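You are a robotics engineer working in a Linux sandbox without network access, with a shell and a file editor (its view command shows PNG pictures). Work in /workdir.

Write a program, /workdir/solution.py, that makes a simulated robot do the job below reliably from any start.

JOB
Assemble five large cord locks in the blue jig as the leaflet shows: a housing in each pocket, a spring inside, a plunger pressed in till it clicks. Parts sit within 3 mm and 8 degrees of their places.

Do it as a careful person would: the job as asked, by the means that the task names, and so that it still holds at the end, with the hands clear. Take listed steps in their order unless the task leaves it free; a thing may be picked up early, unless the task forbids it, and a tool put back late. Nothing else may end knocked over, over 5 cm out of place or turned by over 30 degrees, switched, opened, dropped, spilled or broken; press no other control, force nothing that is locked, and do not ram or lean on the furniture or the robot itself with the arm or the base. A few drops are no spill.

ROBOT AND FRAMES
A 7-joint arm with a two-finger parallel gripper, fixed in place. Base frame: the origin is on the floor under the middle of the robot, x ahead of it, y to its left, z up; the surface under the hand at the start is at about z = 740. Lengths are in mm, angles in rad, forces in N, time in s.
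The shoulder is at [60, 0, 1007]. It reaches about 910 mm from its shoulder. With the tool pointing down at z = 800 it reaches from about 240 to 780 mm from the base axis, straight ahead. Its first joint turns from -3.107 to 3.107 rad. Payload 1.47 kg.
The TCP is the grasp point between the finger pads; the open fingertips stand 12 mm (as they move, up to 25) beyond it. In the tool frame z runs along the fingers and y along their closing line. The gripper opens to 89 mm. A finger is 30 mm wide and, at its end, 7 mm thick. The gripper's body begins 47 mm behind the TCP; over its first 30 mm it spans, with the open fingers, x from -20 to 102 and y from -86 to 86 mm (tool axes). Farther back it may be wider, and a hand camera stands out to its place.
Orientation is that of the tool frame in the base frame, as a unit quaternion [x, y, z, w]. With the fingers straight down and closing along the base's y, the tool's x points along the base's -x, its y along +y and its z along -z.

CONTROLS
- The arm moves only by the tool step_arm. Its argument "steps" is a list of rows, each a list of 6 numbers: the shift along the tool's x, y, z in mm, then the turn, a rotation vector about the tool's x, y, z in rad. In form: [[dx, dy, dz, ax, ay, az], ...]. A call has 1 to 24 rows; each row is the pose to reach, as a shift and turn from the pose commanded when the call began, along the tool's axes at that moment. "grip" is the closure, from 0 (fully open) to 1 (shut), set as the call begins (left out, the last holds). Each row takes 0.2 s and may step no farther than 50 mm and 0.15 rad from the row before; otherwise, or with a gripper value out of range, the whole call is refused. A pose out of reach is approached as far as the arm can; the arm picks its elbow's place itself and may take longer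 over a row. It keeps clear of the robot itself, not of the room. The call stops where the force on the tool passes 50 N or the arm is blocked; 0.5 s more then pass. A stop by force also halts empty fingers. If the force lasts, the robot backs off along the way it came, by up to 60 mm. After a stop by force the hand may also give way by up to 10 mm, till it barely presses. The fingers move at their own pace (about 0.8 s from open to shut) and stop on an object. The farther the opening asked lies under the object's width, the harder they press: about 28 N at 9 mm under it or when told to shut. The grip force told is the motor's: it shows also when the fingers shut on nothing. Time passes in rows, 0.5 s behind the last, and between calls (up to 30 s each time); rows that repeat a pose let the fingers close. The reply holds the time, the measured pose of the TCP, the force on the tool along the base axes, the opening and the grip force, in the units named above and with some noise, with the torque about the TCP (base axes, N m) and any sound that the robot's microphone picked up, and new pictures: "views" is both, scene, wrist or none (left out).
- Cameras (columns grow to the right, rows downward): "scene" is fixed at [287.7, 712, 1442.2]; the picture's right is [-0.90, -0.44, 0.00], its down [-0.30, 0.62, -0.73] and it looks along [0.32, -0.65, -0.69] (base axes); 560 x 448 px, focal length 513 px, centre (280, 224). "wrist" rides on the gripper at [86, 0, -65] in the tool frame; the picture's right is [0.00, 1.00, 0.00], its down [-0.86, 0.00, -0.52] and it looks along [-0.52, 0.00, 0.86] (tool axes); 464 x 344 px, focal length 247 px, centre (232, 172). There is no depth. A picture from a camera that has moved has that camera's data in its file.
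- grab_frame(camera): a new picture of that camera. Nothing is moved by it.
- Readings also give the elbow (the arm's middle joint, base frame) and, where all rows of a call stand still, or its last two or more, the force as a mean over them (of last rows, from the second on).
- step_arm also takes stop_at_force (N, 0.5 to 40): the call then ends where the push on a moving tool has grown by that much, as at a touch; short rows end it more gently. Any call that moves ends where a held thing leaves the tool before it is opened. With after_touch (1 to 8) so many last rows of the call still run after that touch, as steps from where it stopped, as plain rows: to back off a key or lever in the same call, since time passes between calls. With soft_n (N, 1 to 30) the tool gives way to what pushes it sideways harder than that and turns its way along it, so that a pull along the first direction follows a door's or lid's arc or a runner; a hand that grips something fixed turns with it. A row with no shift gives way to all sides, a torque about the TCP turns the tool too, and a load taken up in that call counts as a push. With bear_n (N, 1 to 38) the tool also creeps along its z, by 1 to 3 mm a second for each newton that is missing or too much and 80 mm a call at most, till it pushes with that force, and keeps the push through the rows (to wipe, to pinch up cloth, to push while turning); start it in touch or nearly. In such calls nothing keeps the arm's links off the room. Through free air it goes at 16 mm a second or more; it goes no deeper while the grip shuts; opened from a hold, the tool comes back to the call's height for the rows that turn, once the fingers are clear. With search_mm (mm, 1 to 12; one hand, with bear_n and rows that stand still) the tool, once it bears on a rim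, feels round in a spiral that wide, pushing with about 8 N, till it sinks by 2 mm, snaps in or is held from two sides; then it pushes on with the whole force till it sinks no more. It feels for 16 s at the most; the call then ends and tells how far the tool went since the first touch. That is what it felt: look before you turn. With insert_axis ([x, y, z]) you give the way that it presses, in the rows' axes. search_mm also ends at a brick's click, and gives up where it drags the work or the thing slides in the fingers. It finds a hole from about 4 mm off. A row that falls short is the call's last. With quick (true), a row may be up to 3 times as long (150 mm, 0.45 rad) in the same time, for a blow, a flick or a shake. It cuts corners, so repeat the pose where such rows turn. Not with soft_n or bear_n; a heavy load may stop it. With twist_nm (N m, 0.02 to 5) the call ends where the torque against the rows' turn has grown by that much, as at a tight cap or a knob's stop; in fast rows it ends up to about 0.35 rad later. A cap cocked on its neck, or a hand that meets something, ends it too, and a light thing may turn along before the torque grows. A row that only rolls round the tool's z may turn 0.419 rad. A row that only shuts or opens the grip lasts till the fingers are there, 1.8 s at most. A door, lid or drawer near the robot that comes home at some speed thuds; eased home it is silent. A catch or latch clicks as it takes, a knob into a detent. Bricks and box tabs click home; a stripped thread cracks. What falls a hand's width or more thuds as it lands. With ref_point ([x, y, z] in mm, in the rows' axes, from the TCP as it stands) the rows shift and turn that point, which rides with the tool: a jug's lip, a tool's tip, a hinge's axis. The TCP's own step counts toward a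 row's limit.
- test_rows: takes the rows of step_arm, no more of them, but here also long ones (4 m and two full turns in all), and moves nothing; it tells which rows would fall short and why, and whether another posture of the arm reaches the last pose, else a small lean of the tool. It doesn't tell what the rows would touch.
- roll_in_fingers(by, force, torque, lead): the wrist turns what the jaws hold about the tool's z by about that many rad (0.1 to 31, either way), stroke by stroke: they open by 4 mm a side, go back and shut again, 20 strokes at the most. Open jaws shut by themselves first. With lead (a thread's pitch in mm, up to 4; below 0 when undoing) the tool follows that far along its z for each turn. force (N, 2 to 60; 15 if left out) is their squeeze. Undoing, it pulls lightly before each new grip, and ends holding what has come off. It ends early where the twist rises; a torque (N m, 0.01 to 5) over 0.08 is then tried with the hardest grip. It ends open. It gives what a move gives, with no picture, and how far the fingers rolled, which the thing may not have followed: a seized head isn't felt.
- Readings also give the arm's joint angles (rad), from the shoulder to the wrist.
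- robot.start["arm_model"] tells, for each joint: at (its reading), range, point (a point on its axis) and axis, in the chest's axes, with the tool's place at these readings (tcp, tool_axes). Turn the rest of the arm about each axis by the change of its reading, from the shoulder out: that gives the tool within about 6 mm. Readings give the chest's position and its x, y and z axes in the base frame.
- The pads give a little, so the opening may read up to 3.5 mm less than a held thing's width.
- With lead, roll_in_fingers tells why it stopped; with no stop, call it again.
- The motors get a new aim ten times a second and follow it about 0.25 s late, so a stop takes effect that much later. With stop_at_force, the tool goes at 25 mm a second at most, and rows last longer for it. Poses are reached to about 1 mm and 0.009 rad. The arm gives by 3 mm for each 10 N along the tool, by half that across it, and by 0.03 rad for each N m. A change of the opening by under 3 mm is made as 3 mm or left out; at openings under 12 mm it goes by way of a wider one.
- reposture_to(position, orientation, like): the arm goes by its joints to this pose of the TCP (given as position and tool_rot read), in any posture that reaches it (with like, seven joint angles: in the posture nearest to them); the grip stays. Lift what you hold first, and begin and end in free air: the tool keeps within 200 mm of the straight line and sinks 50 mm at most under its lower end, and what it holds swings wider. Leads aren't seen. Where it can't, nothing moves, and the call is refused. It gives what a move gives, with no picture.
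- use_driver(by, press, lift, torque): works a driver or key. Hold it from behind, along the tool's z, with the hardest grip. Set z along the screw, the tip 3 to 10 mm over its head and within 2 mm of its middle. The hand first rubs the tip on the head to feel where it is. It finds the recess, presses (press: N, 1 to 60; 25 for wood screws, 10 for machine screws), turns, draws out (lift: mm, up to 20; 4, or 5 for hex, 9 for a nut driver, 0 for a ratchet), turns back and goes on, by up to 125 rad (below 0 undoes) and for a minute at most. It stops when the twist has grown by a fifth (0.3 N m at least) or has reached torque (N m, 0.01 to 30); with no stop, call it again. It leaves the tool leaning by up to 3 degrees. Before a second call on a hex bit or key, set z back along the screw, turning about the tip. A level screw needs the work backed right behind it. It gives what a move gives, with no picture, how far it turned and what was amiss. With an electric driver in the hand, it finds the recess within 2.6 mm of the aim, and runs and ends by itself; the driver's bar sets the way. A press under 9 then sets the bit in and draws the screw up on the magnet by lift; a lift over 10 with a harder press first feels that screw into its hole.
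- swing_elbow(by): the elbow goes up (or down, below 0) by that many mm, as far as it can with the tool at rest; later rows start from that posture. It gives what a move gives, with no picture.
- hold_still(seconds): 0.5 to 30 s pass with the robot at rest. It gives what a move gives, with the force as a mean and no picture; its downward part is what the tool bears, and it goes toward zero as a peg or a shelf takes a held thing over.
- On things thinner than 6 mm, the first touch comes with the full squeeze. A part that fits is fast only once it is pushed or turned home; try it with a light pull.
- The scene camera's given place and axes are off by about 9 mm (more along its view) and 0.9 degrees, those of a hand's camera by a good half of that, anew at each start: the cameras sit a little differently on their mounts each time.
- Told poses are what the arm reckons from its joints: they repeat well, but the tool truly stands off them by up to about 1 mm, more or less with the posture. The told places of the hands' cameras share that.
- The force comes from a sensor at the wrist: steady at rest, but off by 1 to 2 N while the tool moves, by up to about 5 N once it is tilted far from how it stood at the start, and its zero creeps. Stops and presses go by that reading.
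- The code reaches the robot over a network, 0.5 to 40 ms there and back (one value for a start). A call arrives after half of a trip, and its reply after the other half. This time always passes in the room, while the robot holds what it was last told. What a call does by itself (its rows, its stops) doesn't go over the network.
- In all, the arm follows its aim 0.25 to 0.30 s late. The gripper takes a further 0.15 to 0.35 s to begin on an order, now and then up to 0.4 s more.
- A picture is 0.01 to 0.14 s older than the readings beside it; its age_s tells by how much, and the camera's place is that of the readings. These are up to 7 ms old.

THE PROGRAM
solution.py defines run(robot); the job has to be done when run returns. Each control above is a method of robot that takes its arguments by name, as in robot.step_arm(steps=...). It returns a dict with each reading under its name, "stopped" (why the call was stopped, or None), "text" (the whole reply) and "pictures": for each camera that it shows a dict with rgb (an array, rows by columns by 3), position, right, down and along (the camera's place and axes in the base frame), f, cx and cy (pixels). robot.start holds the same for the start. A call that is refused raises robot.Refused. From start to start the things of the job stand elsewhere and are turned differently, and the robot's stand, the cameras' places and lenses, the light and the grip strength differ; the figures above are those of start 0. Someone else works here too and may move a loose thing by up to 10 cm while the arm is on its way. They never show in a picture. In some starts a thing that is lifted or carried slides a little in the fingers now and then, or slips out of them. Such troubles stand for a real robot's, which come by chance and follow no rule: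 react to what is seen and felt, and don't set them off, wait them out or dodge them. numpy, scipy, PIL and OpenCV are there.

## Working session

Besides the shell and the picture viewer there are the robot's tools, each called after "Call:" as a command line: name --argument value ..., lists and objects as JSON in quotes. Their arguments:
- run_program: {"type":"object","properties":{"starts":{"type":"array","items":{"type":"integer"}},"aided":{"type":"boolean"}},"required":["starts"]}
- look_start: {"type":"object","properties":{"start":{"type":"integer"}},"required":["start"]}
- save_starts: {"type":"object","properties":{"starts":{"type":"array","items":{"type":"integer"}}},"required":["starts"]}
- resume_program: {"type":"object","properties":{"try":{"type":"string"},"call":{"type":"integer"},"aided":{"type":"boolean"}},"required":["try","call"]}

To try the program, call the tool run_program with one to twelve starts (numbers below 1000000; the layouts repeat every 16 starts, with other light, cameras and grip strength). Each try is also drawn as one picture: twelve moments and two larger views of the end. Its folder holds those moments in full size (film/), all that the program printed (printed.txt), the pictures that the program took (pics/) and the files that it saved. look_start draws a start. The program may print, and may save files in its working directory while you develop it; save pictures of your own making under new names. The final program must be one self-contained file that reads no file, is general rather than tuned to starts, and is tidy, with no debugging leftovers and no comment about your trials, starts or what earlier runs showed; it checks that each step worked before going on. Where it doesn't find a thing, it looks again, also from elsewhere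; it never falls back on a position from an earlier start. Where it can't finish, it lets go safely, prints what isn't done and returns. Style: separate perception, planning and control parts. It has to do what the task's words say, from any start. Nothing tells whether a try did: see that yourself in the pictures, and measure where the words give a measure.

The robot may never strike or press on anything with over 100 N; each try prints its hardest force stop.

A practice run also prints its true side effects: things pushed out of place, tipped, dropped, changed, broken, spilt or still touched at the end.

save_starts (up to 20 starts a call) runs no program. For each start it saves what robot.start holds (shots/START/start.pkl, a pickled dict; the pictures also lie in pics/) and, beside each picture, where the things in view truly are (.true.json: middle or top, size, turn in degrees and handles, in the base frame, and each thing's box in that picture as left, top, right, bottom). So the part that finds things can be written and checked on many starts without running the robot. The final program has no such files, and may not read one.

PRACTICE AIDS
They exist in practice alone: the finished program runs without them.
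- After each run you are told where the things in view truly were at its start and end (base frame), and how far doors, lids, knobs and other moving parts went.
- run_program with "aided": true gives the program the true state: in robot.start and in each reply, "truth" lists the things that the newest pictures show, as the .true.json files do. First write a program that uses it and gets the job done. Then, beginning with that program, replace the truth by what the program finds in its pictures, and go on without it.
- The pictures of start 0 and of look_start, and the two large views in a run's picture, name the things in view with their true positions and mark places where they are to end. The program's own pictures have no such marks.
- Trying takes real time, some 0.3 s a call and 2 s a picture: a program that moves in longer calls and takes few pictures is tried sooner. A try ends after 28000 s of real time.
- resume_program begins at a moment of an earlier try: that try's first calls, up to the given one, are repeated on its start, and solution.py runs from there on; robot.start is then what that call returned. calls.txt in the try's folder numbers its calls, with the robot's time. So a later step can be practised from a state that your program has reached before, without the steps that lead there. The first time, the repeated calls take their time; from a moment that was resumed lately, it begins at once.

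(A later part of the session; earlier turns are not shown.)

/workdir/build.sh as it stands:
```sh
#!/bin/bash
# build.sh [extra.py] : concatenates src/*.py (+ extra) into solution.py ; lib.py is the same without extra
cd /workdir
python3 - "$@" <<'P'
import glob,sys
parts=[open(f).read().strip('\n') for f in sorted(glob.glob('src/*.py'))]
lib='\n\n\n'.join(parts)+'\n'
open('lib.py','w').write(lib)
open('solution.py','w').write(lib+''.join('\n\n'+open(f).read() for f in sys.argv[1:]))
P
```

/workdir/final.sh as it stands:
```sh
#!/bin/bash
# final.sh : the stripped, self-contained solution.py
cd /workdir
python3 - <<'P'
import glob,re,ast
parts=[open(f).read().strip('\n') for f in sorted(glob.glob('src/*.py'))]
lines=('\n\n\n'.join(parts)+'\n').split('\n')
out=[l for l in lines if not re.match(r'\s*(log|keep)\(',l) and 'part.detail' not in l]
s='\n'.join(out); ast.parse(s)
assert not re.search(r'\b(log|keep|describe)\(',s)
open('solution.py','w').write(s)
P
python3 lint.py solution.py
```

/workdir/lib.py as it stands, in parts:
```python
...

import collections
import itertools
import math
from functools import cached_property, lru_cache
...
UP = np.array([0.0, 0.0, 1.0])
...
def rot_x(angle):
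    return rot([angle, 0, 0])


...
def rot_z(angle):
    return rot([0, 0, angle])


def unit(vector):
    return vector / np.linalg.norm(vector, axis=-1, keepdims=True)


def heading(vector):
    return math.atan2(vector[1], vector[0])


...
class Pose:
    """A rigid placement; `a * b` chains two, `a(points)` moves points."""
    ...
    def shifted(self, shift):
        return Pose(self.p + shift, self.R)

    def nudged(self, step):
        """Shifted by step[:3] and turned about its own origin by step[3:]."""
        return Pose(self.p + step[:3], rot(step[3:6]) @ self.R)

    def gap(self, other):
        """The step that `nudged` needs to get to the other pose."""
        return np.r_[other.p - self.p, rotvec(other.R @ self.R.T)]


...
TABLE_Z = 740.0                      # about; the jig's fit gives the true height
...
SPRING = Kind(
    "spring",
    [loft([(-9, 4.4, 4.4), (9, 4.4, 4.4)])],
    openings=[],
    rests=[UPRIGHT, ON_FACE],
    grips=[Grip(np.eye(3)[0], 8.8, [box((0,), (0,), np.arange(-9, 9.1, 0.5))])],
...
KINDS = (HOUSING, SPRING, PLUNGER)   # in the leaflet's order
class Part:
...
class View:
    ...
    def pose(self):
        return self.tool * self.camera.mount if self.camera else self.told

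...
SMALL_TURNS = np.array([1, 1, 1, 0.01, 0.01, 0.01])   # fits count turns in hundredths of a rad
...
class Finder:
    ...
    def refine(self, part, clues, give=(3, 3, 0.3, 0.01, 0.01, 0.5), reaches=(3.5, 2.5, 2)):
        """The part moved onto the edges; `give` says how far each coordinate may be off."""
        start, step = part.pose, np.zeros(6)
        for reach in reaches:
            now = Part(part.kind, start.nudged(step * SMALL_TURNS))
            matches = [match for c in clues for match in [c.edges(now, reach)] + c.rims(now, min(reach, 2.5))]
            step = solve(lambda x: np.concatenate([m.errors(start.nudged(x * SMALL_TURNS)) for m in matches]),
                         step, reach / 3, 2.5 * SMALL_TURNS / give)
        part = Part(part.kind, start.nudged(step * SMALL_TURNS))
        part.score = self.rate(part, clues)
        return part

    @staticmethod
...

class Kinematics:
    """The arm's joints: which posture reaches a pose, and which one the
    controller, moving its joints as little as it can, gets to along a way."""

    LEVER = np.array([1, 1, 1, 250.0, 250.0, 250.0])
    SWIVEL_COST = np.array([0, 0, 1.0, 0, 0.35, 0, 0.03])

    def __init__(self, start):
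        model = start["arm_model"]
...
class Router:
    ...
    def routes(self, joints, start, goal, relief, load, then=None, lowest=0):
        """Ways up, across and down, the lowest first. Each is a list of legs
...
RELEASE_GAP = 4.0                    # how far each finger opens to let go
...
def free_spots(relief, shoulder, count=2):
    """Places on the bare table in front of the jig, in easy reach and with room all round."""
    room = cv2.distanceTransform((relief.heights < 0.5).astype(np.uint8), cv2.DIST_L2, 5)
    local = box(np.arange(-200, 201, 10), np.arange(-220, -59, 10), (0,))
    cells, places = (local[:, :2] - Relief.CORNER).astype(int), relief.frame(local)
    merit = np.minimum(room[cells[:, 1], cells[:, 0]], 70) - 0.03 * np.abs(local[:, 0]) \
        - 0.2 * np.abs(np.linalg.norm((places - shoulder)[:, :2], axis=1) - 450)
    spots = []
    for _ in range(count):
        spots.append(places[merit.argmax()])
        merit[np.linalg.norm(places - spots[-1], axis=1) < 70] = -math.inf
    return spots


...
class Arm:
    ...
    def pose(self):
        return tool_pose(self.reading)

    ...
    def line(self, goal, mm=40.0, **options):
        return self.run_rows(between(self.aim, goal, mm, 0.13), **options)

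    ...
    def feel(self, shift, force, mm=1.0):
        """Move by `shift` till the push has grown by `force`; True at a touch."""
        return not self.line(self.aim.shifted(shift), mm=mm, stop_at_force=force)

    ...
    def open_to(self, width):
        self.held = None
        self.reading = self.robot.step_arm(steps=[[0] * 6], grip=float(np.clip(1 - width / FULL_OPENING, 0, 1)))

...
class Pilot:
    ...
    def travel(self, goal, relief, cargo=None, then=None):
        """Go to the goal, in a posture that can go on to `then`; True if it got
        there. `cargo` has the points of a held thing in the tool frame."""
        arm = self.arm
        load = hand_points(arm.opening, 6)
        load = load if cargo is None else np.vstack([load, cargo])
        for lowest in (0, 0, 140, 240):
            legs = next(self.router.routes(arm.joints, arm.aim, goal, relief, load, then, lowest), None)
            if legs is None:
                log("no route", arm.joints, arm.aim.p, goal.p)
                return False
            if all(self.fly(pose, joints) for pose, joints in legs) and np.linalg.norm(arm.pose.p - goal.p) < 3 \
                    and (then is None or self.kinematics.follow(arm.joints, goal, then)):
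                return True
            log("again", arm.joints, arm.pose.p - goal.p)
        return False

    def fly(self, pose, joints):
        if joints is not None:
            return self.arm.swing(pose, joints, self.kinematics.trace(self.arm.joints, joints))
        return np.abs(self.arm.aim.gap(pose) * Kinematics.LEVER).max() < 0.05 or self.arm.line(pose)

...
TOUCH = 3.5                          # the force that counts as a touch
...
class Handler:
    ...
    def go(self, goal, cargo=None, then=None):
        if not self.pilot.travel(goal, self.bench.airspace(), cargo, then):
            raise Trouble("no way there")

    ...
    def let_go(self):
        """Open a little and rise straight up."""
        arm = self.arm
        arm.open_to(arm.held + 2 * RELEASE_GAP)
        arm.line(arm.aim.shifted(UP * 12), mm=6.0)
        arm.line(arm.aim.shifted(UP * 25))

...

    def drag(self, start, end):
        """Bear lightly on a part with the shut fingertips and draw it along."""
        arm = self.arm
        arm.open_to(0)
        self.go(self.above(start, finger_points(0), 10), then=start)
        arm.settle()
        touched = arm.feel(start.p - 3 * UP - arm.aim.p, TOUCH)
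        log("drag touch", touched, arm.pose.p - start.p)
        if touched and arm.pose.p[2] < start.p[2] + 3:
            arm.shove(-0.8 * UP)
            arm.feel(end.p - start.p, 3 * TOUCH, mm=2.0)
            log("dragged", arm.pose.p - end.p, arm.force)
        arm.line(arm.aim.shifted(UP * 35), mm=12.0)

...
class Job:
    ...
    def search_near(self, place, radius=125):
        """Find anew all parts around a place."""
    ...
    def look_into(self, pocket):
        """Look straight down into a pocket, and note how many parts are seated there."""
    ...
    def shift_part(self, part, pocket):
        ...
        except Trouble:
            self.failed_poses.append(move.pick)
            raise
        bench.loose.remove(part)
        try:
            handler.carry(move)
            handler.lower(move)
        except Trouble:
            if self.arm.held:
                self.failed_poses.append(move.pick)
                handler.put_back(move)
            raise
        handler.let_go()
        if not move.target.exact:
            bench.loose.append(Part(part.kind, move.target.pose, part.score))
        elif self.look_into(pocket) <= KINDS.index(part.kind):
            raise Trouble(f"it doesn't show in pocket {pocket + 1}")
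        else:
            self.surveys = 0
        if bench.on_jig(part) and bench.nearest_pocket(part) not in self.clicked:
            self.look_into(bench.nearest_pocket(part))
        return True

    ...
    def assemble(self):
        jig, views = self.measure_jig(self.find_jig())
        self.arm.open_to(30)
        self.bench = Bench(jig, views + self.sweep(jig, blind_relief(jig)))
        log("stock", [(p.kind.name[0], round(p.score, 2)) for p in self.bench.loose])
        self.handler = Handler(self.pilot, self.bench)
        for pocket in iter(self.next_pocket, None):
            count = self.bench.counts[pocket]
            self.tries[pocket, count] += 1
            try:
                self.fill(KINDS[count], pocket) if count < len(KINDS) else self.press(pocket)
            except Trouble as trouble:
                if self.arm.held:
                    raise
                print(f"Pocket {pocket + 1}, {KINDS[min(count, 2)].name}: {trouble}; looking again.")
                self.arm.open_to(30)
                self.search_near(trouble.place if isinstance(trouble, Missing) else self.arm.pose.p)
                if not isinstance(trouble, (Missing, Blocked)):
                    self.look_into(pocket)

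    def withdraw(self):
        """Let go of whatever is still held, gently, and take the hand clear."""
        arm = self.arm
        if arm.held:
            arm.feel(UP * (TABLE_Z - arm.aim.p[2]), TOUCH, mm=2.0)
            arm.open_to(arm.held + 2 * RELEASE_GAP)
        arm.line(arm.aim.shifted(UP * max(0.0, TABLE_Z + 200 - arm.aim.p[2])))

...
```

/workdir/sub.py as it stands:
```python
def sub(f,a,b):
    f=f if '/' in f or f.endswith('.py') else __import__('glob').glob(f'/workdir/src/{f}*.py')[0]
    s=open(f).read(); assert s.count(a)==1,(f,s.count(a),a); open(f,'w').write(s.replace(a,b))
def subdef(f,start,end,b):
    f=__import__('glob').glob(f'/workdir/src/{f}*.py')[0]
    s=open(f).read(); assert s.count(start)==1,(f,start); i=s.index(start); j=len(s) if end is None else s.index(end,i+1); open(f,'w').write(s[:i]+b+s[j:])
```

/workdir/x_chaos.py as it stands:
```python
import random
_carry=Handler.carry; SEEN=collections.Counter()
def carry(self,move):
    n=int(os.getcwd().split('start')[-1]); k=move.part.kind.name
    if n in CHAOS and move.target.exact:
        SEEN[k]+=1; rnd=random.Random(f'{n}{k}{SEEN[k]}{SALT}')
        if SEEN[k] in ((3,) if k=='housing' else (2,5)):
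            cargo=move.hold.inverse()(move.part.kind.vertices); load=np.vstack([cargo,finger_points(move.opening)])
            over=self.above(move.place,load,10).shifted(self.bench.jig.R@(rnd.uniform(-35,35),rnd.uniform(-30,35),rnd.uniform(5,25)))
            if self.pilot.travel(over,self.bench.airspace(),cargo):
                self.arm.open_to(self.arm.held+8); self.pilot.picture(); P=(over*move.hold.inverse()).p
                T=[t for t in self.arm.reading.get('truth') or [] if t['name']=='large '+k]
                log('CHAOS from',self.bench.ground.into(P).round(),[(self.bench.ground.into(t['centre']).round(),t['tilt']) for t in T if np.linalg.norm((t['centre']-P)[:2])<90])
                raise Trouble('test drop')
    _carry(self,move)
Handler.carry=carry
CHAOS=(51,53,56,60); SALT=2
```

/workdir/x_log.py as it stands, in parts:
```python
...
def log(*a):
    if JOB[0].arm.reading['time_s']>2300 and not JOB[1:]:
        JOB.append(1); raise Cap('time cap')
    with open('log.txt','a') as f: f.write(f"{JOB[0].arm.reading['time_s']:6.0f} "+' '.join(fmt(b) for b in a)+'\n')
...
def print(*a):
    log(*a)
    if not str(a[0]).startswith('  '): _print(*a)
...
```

```bash
cd /workdir && python3 - <<'P'
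from sub import *
sub('00','import collections\n','import collections\nimport contextlib\n')
sub('26','''        part = Part(part.kind, start.nudged(step * SMALL_TURNS))
        part.score''','''        part = Part(part.kind, start.nudged(step * SMALL_TURNS))
        if part.kind is SPRING:      # its turn about its own axis doesn't show
            part.pose *= Pose(R=rot_z(heading(start.R[:, 0] @ part.pose.R)))
        part.score''')
sub('45','''            legs = next(self.router.routes(arm.joints, arm.aim, goal, relief, load, then, lowest), None)
            if legs is None:
                log("no route", arm.joints, arm.aim.p, goal.p)
                return False
''','''            legs = next(self.router.routes(arm.joints, arm.aim, goal, relief, load, then, lowest), None)
            if legs is None:
                log("no route", arm.joints, arm.aim.p, goal.p)
                if drawn_back:
                    return False
                self.draw_back()
                drawn_back = True
                continue
''')
sub('45','''        load = load if cargo is None else np.vstack([load, cargo])
''','''        load = load if cargo is None else np.vstack([load, cargo])
        drawn_back = False
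''')
sub('45','''    def fly(self''','''    def draw_back(self):
        """Up and toward the middle of the arm's reach, from where more ways are open."""
        arm, out = self.arm, (self.arm.aim.p - self.kinematics.shoulder) * (1, 1, 0)
        arm.line(arm.aim.shifted(UP * np.clip(TABLE_Z + 250 - arm.aim.p[2], 0, 50)))
        arm.line(arm.aim.shifted(unit(out) * np.clip(EASY_REACH - np.linalg.norm(out), -35, 35)))

    def fly(self''')
sub('30','''class Kinematics:''','''EASY_REACH = 450                     # from the shoulder, seen from above


class Kinematics:''')
sub('32','axis=1) - 450)','axis=1) - EASY_REACH)')
sub('50','''    def drag(self''','''    def set_down(self):
        """Lower what is held till it touches, wherever the hand is, and let go."""
        with contextlib.suppress(Trouble):
            self.arm.feel(UP * (TABLE_Z - self.arm.aim.p[2]), TOUCH, mm=2.0)
            self.let_go()

    def drag(self''')
sub('60','''                if self.arm.held:
                    raise
                print(f"Pocket {pocket + 1}, {KINDS[min(count, 2)].name}: {trouble}; looking again.")
                self.arm.open_to(30)
                self.search_near(trouble.place if isinstance(trouble, Missing) else self.arm.pose.p)
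                if not isinstance(trouble, (Missing, Blocked)):
                    self.look_into(pocket)
''','''                print(f"Pocket {pocket + 1}, {KINDS[min(count, 2)].name}: {trouble}; looking again.")
                with contextlib.suppress(Trouble):
                    self.recover(trouble, pocket)

    def recover(self, trouble, pocket):
        """Free the hand and find out how things lie after a step has failed."""
        if self.arm.held:
            self.handler.set_down()
        self.arm.open_to(30)
        self.search_near(trouble.place if isinstance(trouble, Missing) else self.arm.pose.p)
        if not isinstance(trouble, (Missing, Blocked)):
            self.look_into(pocket)
''')
sub('60','''            arm.feel(UP * (TABLE_Z - arm.aim.p[2]), TOUCH, mm=2.0)
            arm.open_to(arm.held + 2 * RELEASE_GAP)
''','''            self.handler.set_down()
''')
P
./final.sh; ./build.sh x_log.py; python3 - <<'P'
from lib import *
s=Pose([0,0,0],rot_x(0.1)@rot_z(0.4)); p=s.nudged(np.array([0,0,0,0.02,0,0.35]))
p*=Pose(R=rot_z(heading(s.R[:,0]@p.R))); print(s.gap(p).round(3))
P
for r in 68 70 71 74 50 63 51 53 56 60; do echo == $r; grep -h "no route\|again \[\|refused\|stop \|NONE\|touch [0-9]\|drag\|looking again\|^ *[0-9]* stock" runs/023_start$r/log.txt | cut -c1-170 | tail -n +2; done
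```

```text
unused def run 2228
unused arg drag_part _pocket
undefined []
lines 2235 long []
[0.    0.    0.    0.014 0.037 0.004]
== 68
   639 refused [0.79,0.41,-0.18,2.5,0.76,-0.74,-0.13] [0.92,0.42,-0.37,2.03,-0.76,0.28,-1.84]
== 70
   881 Pocket 4, plunger: it is gone from its place; looking again.
== 71
   136 stop stopped in row 4: the held thing left the tool; the commanded pose is now the measured one [35.99,53.7,-0.4,0.0,0.01,1.29]
   136 Pocket 2, housing: it slipped out of the fingers; looking again.
   627 stop stopped in row 5: the held thing left the tool; the commanded pose is now the measured one [-77.16,-105.76,-0.3,0.0,0.0,0.69]
   627 Pocket 3, plunger: it slipped out of the fingers; looking again.
   698 refused [0.08,-0.01,0.25,2.58,0.64,0.12,0.39] [0.6,0.33,-0.06,2.68,0.58,-0.84,-0.07]
== 74
   476 again [-0.72,0.96,-0.05,1.28,0.06,0.37,-0.01] [1.05,0.04,2.88]
   512 Pocket 1, plunger: it is gone from its place; looking again.
   896 stock ((p [348.0,-619.0,745.0] 0.85))
== 50
   287 stop stopped in row 1: the held thing left the tool; the commanded pose is now the measured one [-68.79,117.35,0.1,-0.0,-0.0,0.27]
   287 Pocket 4, housing: it slipped out of the fingers; looking again.
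   858 refused [0.09,1.08,0.56,1.0,0.02,0.78,-1.02] [0.22,-0.07,-0.0,2.8,-0.0,-0.2,0.0]
== 63
== 51
   236 Pocket 3, housing: test drop; looking again.
   420 Pocket 5, housing: it is gone from its place; looking again.
   555 Pocket 2, spring: test drop; looking again.
   706 Pocket 4, spring: test drop; looking again.
   897 Pocket 2, plunger: test drop; looking again.
  1135 refused [0.1,0.17,-0.32,2.3,-0.83,0.39,-1.7] [0.07,0.17,-0.24,2.57,-0.34,-0.28,-0.85]
  1144 Pocket 4, plunger: test drop; looking again.
== 53
   185 Pocket 3, housing: test drop; looking again.
   468 stop stopped in row 4: the held thing left the tool; the commanded pose is now the measured one [-0.72,0.38,0.0,0.0,-0.0,-0.0]
   468 Pocket 1, spring: it slipped out of the fingers; looking again.
   555 Pocket 1, spring: test drop; looking again.
   707 Pocket 3, spring: test drop; looking again.
   755 pick touch 0.79
   986 Pocket 2, plunger: test drop; looking again.
  1206 Pocket 4, plunger: test drop; looking again.
  1281 stop stopped in row 8: the held thing left the tool; the commanded pose is now the measured one [-89.18,201.52,-0.2,0.0,0.0,1.45]
  1281 Pocket 4, plunger: it slipped out of the fingers; looking again.
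== 56
   231 Pocket 3, housing: test drop; looking again.
   518 Pocket 2, spring: test drop; looking again.
   636 stock ((p [428.0,-20.0,745.0] 1.06) (p [537.0,293.0,745.0] 1.03) (p [742.0,-17.0,745.0] 1.01) (p [693.0,60.0,745.0] 1.01) (p [795.0,-43.0,745.0] 0.92) (s [760.0,23
   672 Pocket 4, spring: test drop; looking again.
   939 Pocket 2, plunger: test drop; looking again.
  1171 Pocket 4, plunger: test drop; looking again.
== 60
   233 Pocket 3, housing: test drop; looking again.
   427 Pocket 2, spring: test drop; looking again.
   532 Pocket 4, spring: test drop; looking again.
   798 Pocket 2, plunger: test drop; looking again.
  1033 refused [-0.13,0.63,-0.26,1.7,0.94,0.37,2.08] [-0.15,0.37,0.02,2.59,-0.15,-0.78,0.02]
  1045 Pocket 4, plunger: test drop; looking again.
```

```bash
cd /workdir && awk '$1>=465 && $1<=535' runs/023_start74/log.txt | cut -c1-200; echo; grep "stock" runs/023_start74/log.txt | cut -c1-400;  echo; awk '$1>=860 && $1<=900' runs/023_start70/log.txt | cut -c1-200; echo;  awk '$1>=400 && $1<=440' runs/023_start51/log.txt | cut -c1-200; echo; awk '$1>=500 && $1<=680' runs/023_start56/log.txt | cut -c1-250
```

```text
   467    seat 3 [0.49,-0.47] rim 1.00 blue 0.00 ring 0.42 mouth 0.18 0.43 1.25
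   470    confirm spring [0.2,0.07,-0.0,0.0,0.0,0.06] 0.56 (0.69 0.60 0.81 0.00)
   470 spring 4 [619.69,-537.6,749.44] 0.56 SEAT sq8.8 gap5.0 t30 y-1 -> t30 y14 tip[0.0,-12.0,9.0] drop23.9 cost0.59
   476 again [-0.72,0.96,-0.05,1.28,0.06,0.37,-0.01] [1.05,0.04,2.88]
   478    truth hover [0.31,-0.4,-0.44] tool [0.22,0.07,0.63] tilt 0 yaw 178.00 exp 0.07
   478    confirm spring [0.38,-0.1,0.0,-0.0,0.0,0.01] 0.56 (0.66 0.60 0.85 0.00)
   478    confirm spring [-0.15,0.05,0.0,-0.0,0.0,0.01] 0.63 (0.71 0.60 0.89 0.00)
   484 grip 8.70 miss [0.32,-0.22,0.02,-0.0,-0.0,-0.0]
   485    truth lift [0.23,0.4,-0.94] tool [-0.57,-0.45,0.76] tilt 1 yaw 178.00 exp 0.07
   489    truth hand [0.73,-0.12,-0.14] tool [0.46,-0.43,0.42] tilt 1 yaw 178.00 exp 0.15
   495 lower (0 0) at [0.3,0.63,-1.29] 9.08
   500    seat 4 [-0.01,0.69] rim 1.00 blue 0.00 ring 0.65 mouth 0.19 0.44 1.24
   503    confirm plunger [-0.3,0.04,-0.01,-0.0,0.0,-0.0] 0.82 (0.94 0.49 0.92 0.03)
   503 plunger 0 [296.41,-510.06,744.79] 0.82 STAGE sq13.7 gap5.0 t0 y29 -> t-0 y90 tip[-0.0,-2.0,2.0] drop0.0 cost1.57
   512    truth hover [-47.41,-47.94,0.21] tool [-10.48,66.6,-0.33] tilt 90 yaw 108.00 exp 90.04
   512    confirm plunger [-0.08,-0.07,0.0,0.0,-0.0,0.04] -0.22 (0.00 0.06 0.01 0.01)
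   512 Pocket 1, plunger: it is gone from its place; looking again.
   521 near ((plunger [210.16,-467.07,744.81] 1.01) (plunger [302.65,-442.13,744.83] 1.00) (plunger [248.61,-557.91,744.83] 0.88))
   526    confirm plunger [0.26,0.05,-0.01,0.0,0.0,-0.01] 0.81 (0.92 0.49 0.94 0.02)
   526 plunger 0 [302.91,-442.09,744.83] 0.81 SEAT sq13.7 gap5.0 t-40 y96 -> t50 y-3 tip[-0.0,7.0,1.0] drop1.0 cost1.06
   534    truth hover [0.09,0.09,0.17] tool [-0.02,-0.02,-0.21] tilt 90 yaw 127.00 exp 90.00
   534    confirm plunger [0.25,0.05,0.06,-0.0,0.0,0.01] 0.88 (0.94 0.60 0.94 0.01)
   534    confirm plunger [-0.2,-0.07,-0.02,-0.0,0.0,-0.0] 0.88 (0.96 0.49 0.97 0.02)

    59 stock ((p 1.07) (p 1.06) (p 1.03) (p 1.03) (h 1.00) (h 1.00) (h 0.99) (p 0.99) (h 0.90) (h 0.86) (s 0.83) (s 0.73) (s 0.71) (s 0.71) (s 0.62))
   896 stock ((p [348.0,-619.0,745.0] 0.85))

   860    push [-1.27,0.11,4.82] [0.4,-0.5,-0.2] 
   861    push [-1.97,0.21,11.12] [0.7,0.0,-0.6] 
   862    push [-3.37,-0.19,15.42] [0.8,0.0,-0.8] 
   863    push [-2.67,-0.49,17.92] [0.5,0.5,-1.0] 
   864    push [-2.77,-0.09,19.72] [0.5,0.4,-1.0] 
   865    push [-2.47,0.11,21.42] [0.3,-0.3,-1.5] 
   866    push [-2.57,-0.49,23.52] [-0.1,0.4,-2.1] snap
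   871    confirm plunger [0.52,0.14,0.01,-0.0,0.0,-0.0] 0.91 (0.91 0.86 0.93 0.09)
   871 plunger 3 [737.57,-145.71,744.69] 0.91 STAGE sq13.7 gap5.0 t-0 y-86 -> t0 y0 tip[0.0,-2.0,2.0] drop0.0 cost1.43
   881    truth hover [-61.57,50.71,0.31] tool [-40.74,68.57,-0.34] tilt 90 yaw -10.00 exp 90.00
   881    confirm plunger [0.04,0.25,0.0,-0.0,0.0,0.01] -0.22 (0.00 0.05 0.00 0.00)
   881 Pocket 4, plunger: it is gone from its place; looking again.
   893 near ((plunger [675.34,-95.1,744.74] 1.02))
   896    confirm plunger [0.32,0.3,0.0,-0.0,0.0,0.0] 0.84 (0.94 0.58 0.92 0.04)
   896 plunger 3 [675.66,-94.8,744.74] 0.84 STAGE sq13.7 gap5.0 t-0 y-91 -> t-0 y0 tip[-0.0,-2.0,1.0] drop0.0 cost1.44

   406    seat 3 [-0.1,0.66] rim 1.00 blue 0.01 ring -0.06 mouth 0.05 0.46 0.55
   408    confirm housing [0.17,0.04,-0.03,-0.0,0.0,-0.01] 0.88 (0.92 0.90 0.87 0.08)
   408 housing 4 [511.28,-0.0,750.62] 0.88 STAGE SKEW36.0 gap5.0 t-0 y89 -> t0 y-90 tip[0.0,-6.0,0.0] drop0.0 cost2.64
   420    truth hover [-73.28,12.0,-1.62] tool [11.17,-73.41,1.74] tilt 90 yaw -92.00 exp 90.10
   420    confirm housing [0.0,0.0,0.0,0.0,0.0,0.0] -0.20 (0.00 0.10 0.00 0.00)
   420 Pocket 5, housing: it is gone from its place; looking again.
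   430 near ((housing [439.61,11.65,750.55] 0.97) (spring [569.83,56.0,750.69] 0.60) (spring [490.51,-80.68,750.7] 0.44))
   434    confirm housing [-0.34,0.37,-0.03,-0.0,0.0,-0.01] 0.94 (0.94 0.90 0.92 0.09)
   434 housing 4 [439.27,12.01,750.52] 0.94 STAGE sq28.2 gap5.0 t-40 y-4 -> t50 y93 tip[-0.0,2.0,-4.0] drop0.0 cost1.73

   500    truth hover [-0.03,-0.63,-0.78] tool [-0.03,0.64,0.78] tilt 0 yaw -140.00 exp 0.03
   500    confirm spring [0.39,-0.56,-0.0,-0.0,0.0,-0.03] 0.71 (0.80 0.60 0.89 0.00)
   500    confirm spring [-0.08,0.14,-0.01,0.0,-0.0,-0.11] 0.64 (0.68 0.60 0.93 0.00)
   511 grip 8.80 miss [0.32,-0.14,-0.32,-0.0,0.0,-0.0]
   512    truth lift [0.03,-0.33,-0.98] tool [0.07,0.33,0.98] tilt 1 yaw -139.00 exp 0.13
   518 CHAOS from [-41.0,-10.0,83.0] (([-92.0,-0.0,17.0] 0))
   518 Pocket 2, spring: test drop; looking again.
   526 near ((plunger [537.39,293.41,745.09] 1.01))
   529    seat 1 [0.19,0.14] rim 1.00 blue 0.00 ring -0.04 mouth 0.05 0.23 0.38
   532    confirm spring [-0.31,-0.12,0.0,0.0,-0.0,-0.05] 0.68 (0.80 0.60 0.86 0.00)
   532 spring 1 [515.73,40.24,749.69] 0.68 SEAT sq8.8 gap5.0 t0 y-5 -> t0 y-21 tip[0.0,0.0,1.0] drop23.9 cost0.10
   536    truth hover [0.27,-0.24,-0.69] tool [0.27,0.24,0.69] tilt 0 yaw -119.00 exp 0.02
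   536    confirm spring [0.51,-0.15,-0.0,0.0,0.0,-0.03] 0.70 (0.78 0.60 0.89 0.00)
   536    confirm spring [-0.33,0.06,-0.02,0.0,0.0,0.08] 0.74 (0.79 0.60 0.93 0.00)
   545 grip 8.80 miss [-0.42,-0.02,0.5,-0.0,-0.0,-0.0]
   546    truth lift [-0.11,-0.32,-0.17] tool [-0.13,0.31,0.17] tilt 0 yaw -118.00 exp 0.03
   551    truth hand [-0.31,-0.26,-0.67] tool [-0.31,0.26,0.67] tilt 0 yaw -121.00 exp 0.34
   557 lower (0 0) at [-0.29,0.27,-1.21] 9.10
   563    seat 1 [0.36,0.07] rim 1.00 blue 0.01 ring 0.76 mouth 0.11 0.29 1.27
   566    confirm spring [0.26,0.4,0.0,0.0,0.0,0.11] 0.59 (0.72 0.60 0.82 0.00)
   566 spring 2 [799.75,380.19,749.78] 0.59 SEAT sq8.8 gap5.0 t35 y3 -> t35 y-17 tip[0.0,-12.0,10.0] drop24.0 cost0.79
   572    truth hover [0.25,-0.19,-0.78] tool [-0.35,0.28,0.71] tilt 0 yaw 94.00 exp 0.01
   572    confirm spring [0.47,0.1,-0.0,-0.0,0.0,-0.01] 0.41 (0.61 0.60 0.68 0.00)
   572    confirm spring [-0.13,-0.03,-0.01,0.0,0.0,-0.07] 0.55 (0.68 0.60 0.81 0.00)
   579 grip 8.40 miss [-0.27,0.16,-0.57,0.0,0.0,-0.0]
   580    truth lift [0.39,-0.34,-0.87] tool [-0.33,0.48,0.83] tilt 0 yaw 94.00 exp 0.33
   586    truth hand [0.23,-0.33,-0.47] tool [-0.08,0.33,0.52] tilt 0 yaw 69.00 exp 0.25
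   592 lower (0 0) at [-0.69,0.22,-0.9] 9.01
   596    seat 2 [-0.0,0.04] rim 1.00 blue 0.01 ring 0.59 mouth 0.14 0.34 1.22
   599    seat 0 [0.05,-0.35] rim 1.00 blue 0.00 ring 0.63 mouth 0.13 0.30 1.21
   601    seat 1 [-0.0,0.09] rim 1.00 blue 0.01 ring 0.80 mouth 0.13 0.30 1.31
   603    seat 2 [0.28,-0.17] rim 1.00 blue 0.00 ring 0.62 mouth 0.15 0.33 1.40
   604    seat 3 [0.06,0.03] rim 1.00 blue 0.01 ring -0.05 mouth 0.07 0.35 0.45
   606    seat 4 [-0.01,0.6] rim 1.00 blue 0.00 ring -0.05 mouth 0.11 0.37 0.44
   636 stock ((p [428.0,-20.0,745.0] 1.06) (p [537.0,293.0,745.0] 1.03) (p [742.0,-17.0,745.0] 1.01) (p [693.0,60.0,745.0] 1.01) (p [795.0,-43.0,745.0] 0.92) (s [760.0,236.0,750.0] 0.70) (s [407.0,146.0,750.0] 0.66) (p [808.0,507.0,748.0] 0.48))
   655    confirm spring [-0.87,0.64,0.0,0.0,0.0,0.04] 0.64 (0.74 0.60 0.86 0.00)
   655 spring 3 [406.02,146.77,749.77] 0.64 SEAT sq8.8 gap5.0 t0 y-8 -> t-0 y-13 tip[-0.0,-0.0,1.0] drop24.0 cost0.10
   660    truth hover [-0.02,-0.77,-0.77] tool [-0.22,0.74,0.76] tilt 180 yaw -92.00 exp 0.01
   660    confirm spring [0.69,0.41,-0.0,0.0,0.0,-0.06] 0.72 (0.83 0.60 0.87 0.00)
   660    confirm spring [-0.44,-0.24,-0.04,0.0,0.0,-0.01] 0.77 (0.84 0.60 0.92 0.00)
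   665 grip 8.80 miss [0.03,-0.42,-0.38,0.0,0.0,0.0]
   667    truth lift [-0.23,-0.01,-0.32] tool [-0.23,-0.04,0.32] tilt 180 yaw -92.00 exp 0.23
   672 CHAOS from [33.0,-26.0,77.0] (([0.0,-0.0,17.0] 0) ([33.0,-90.0,3.0] 90))
   672 Pocket 4, spring: test drop; looking again.
   679 near ((plunger [692.67,60.57,745.1] 0.96) (spring [550.41,147.59,745.15] 0.81))
```

```bash
cd /workdir && sed -i 's/^CHAOS=.*/CHAOS=(64,66,67,72); SALT=3/' x_chaos.py; ./build.sh x_log.py x_chaos.py && cp -r src v/src_024
```

```text
(no output)
```

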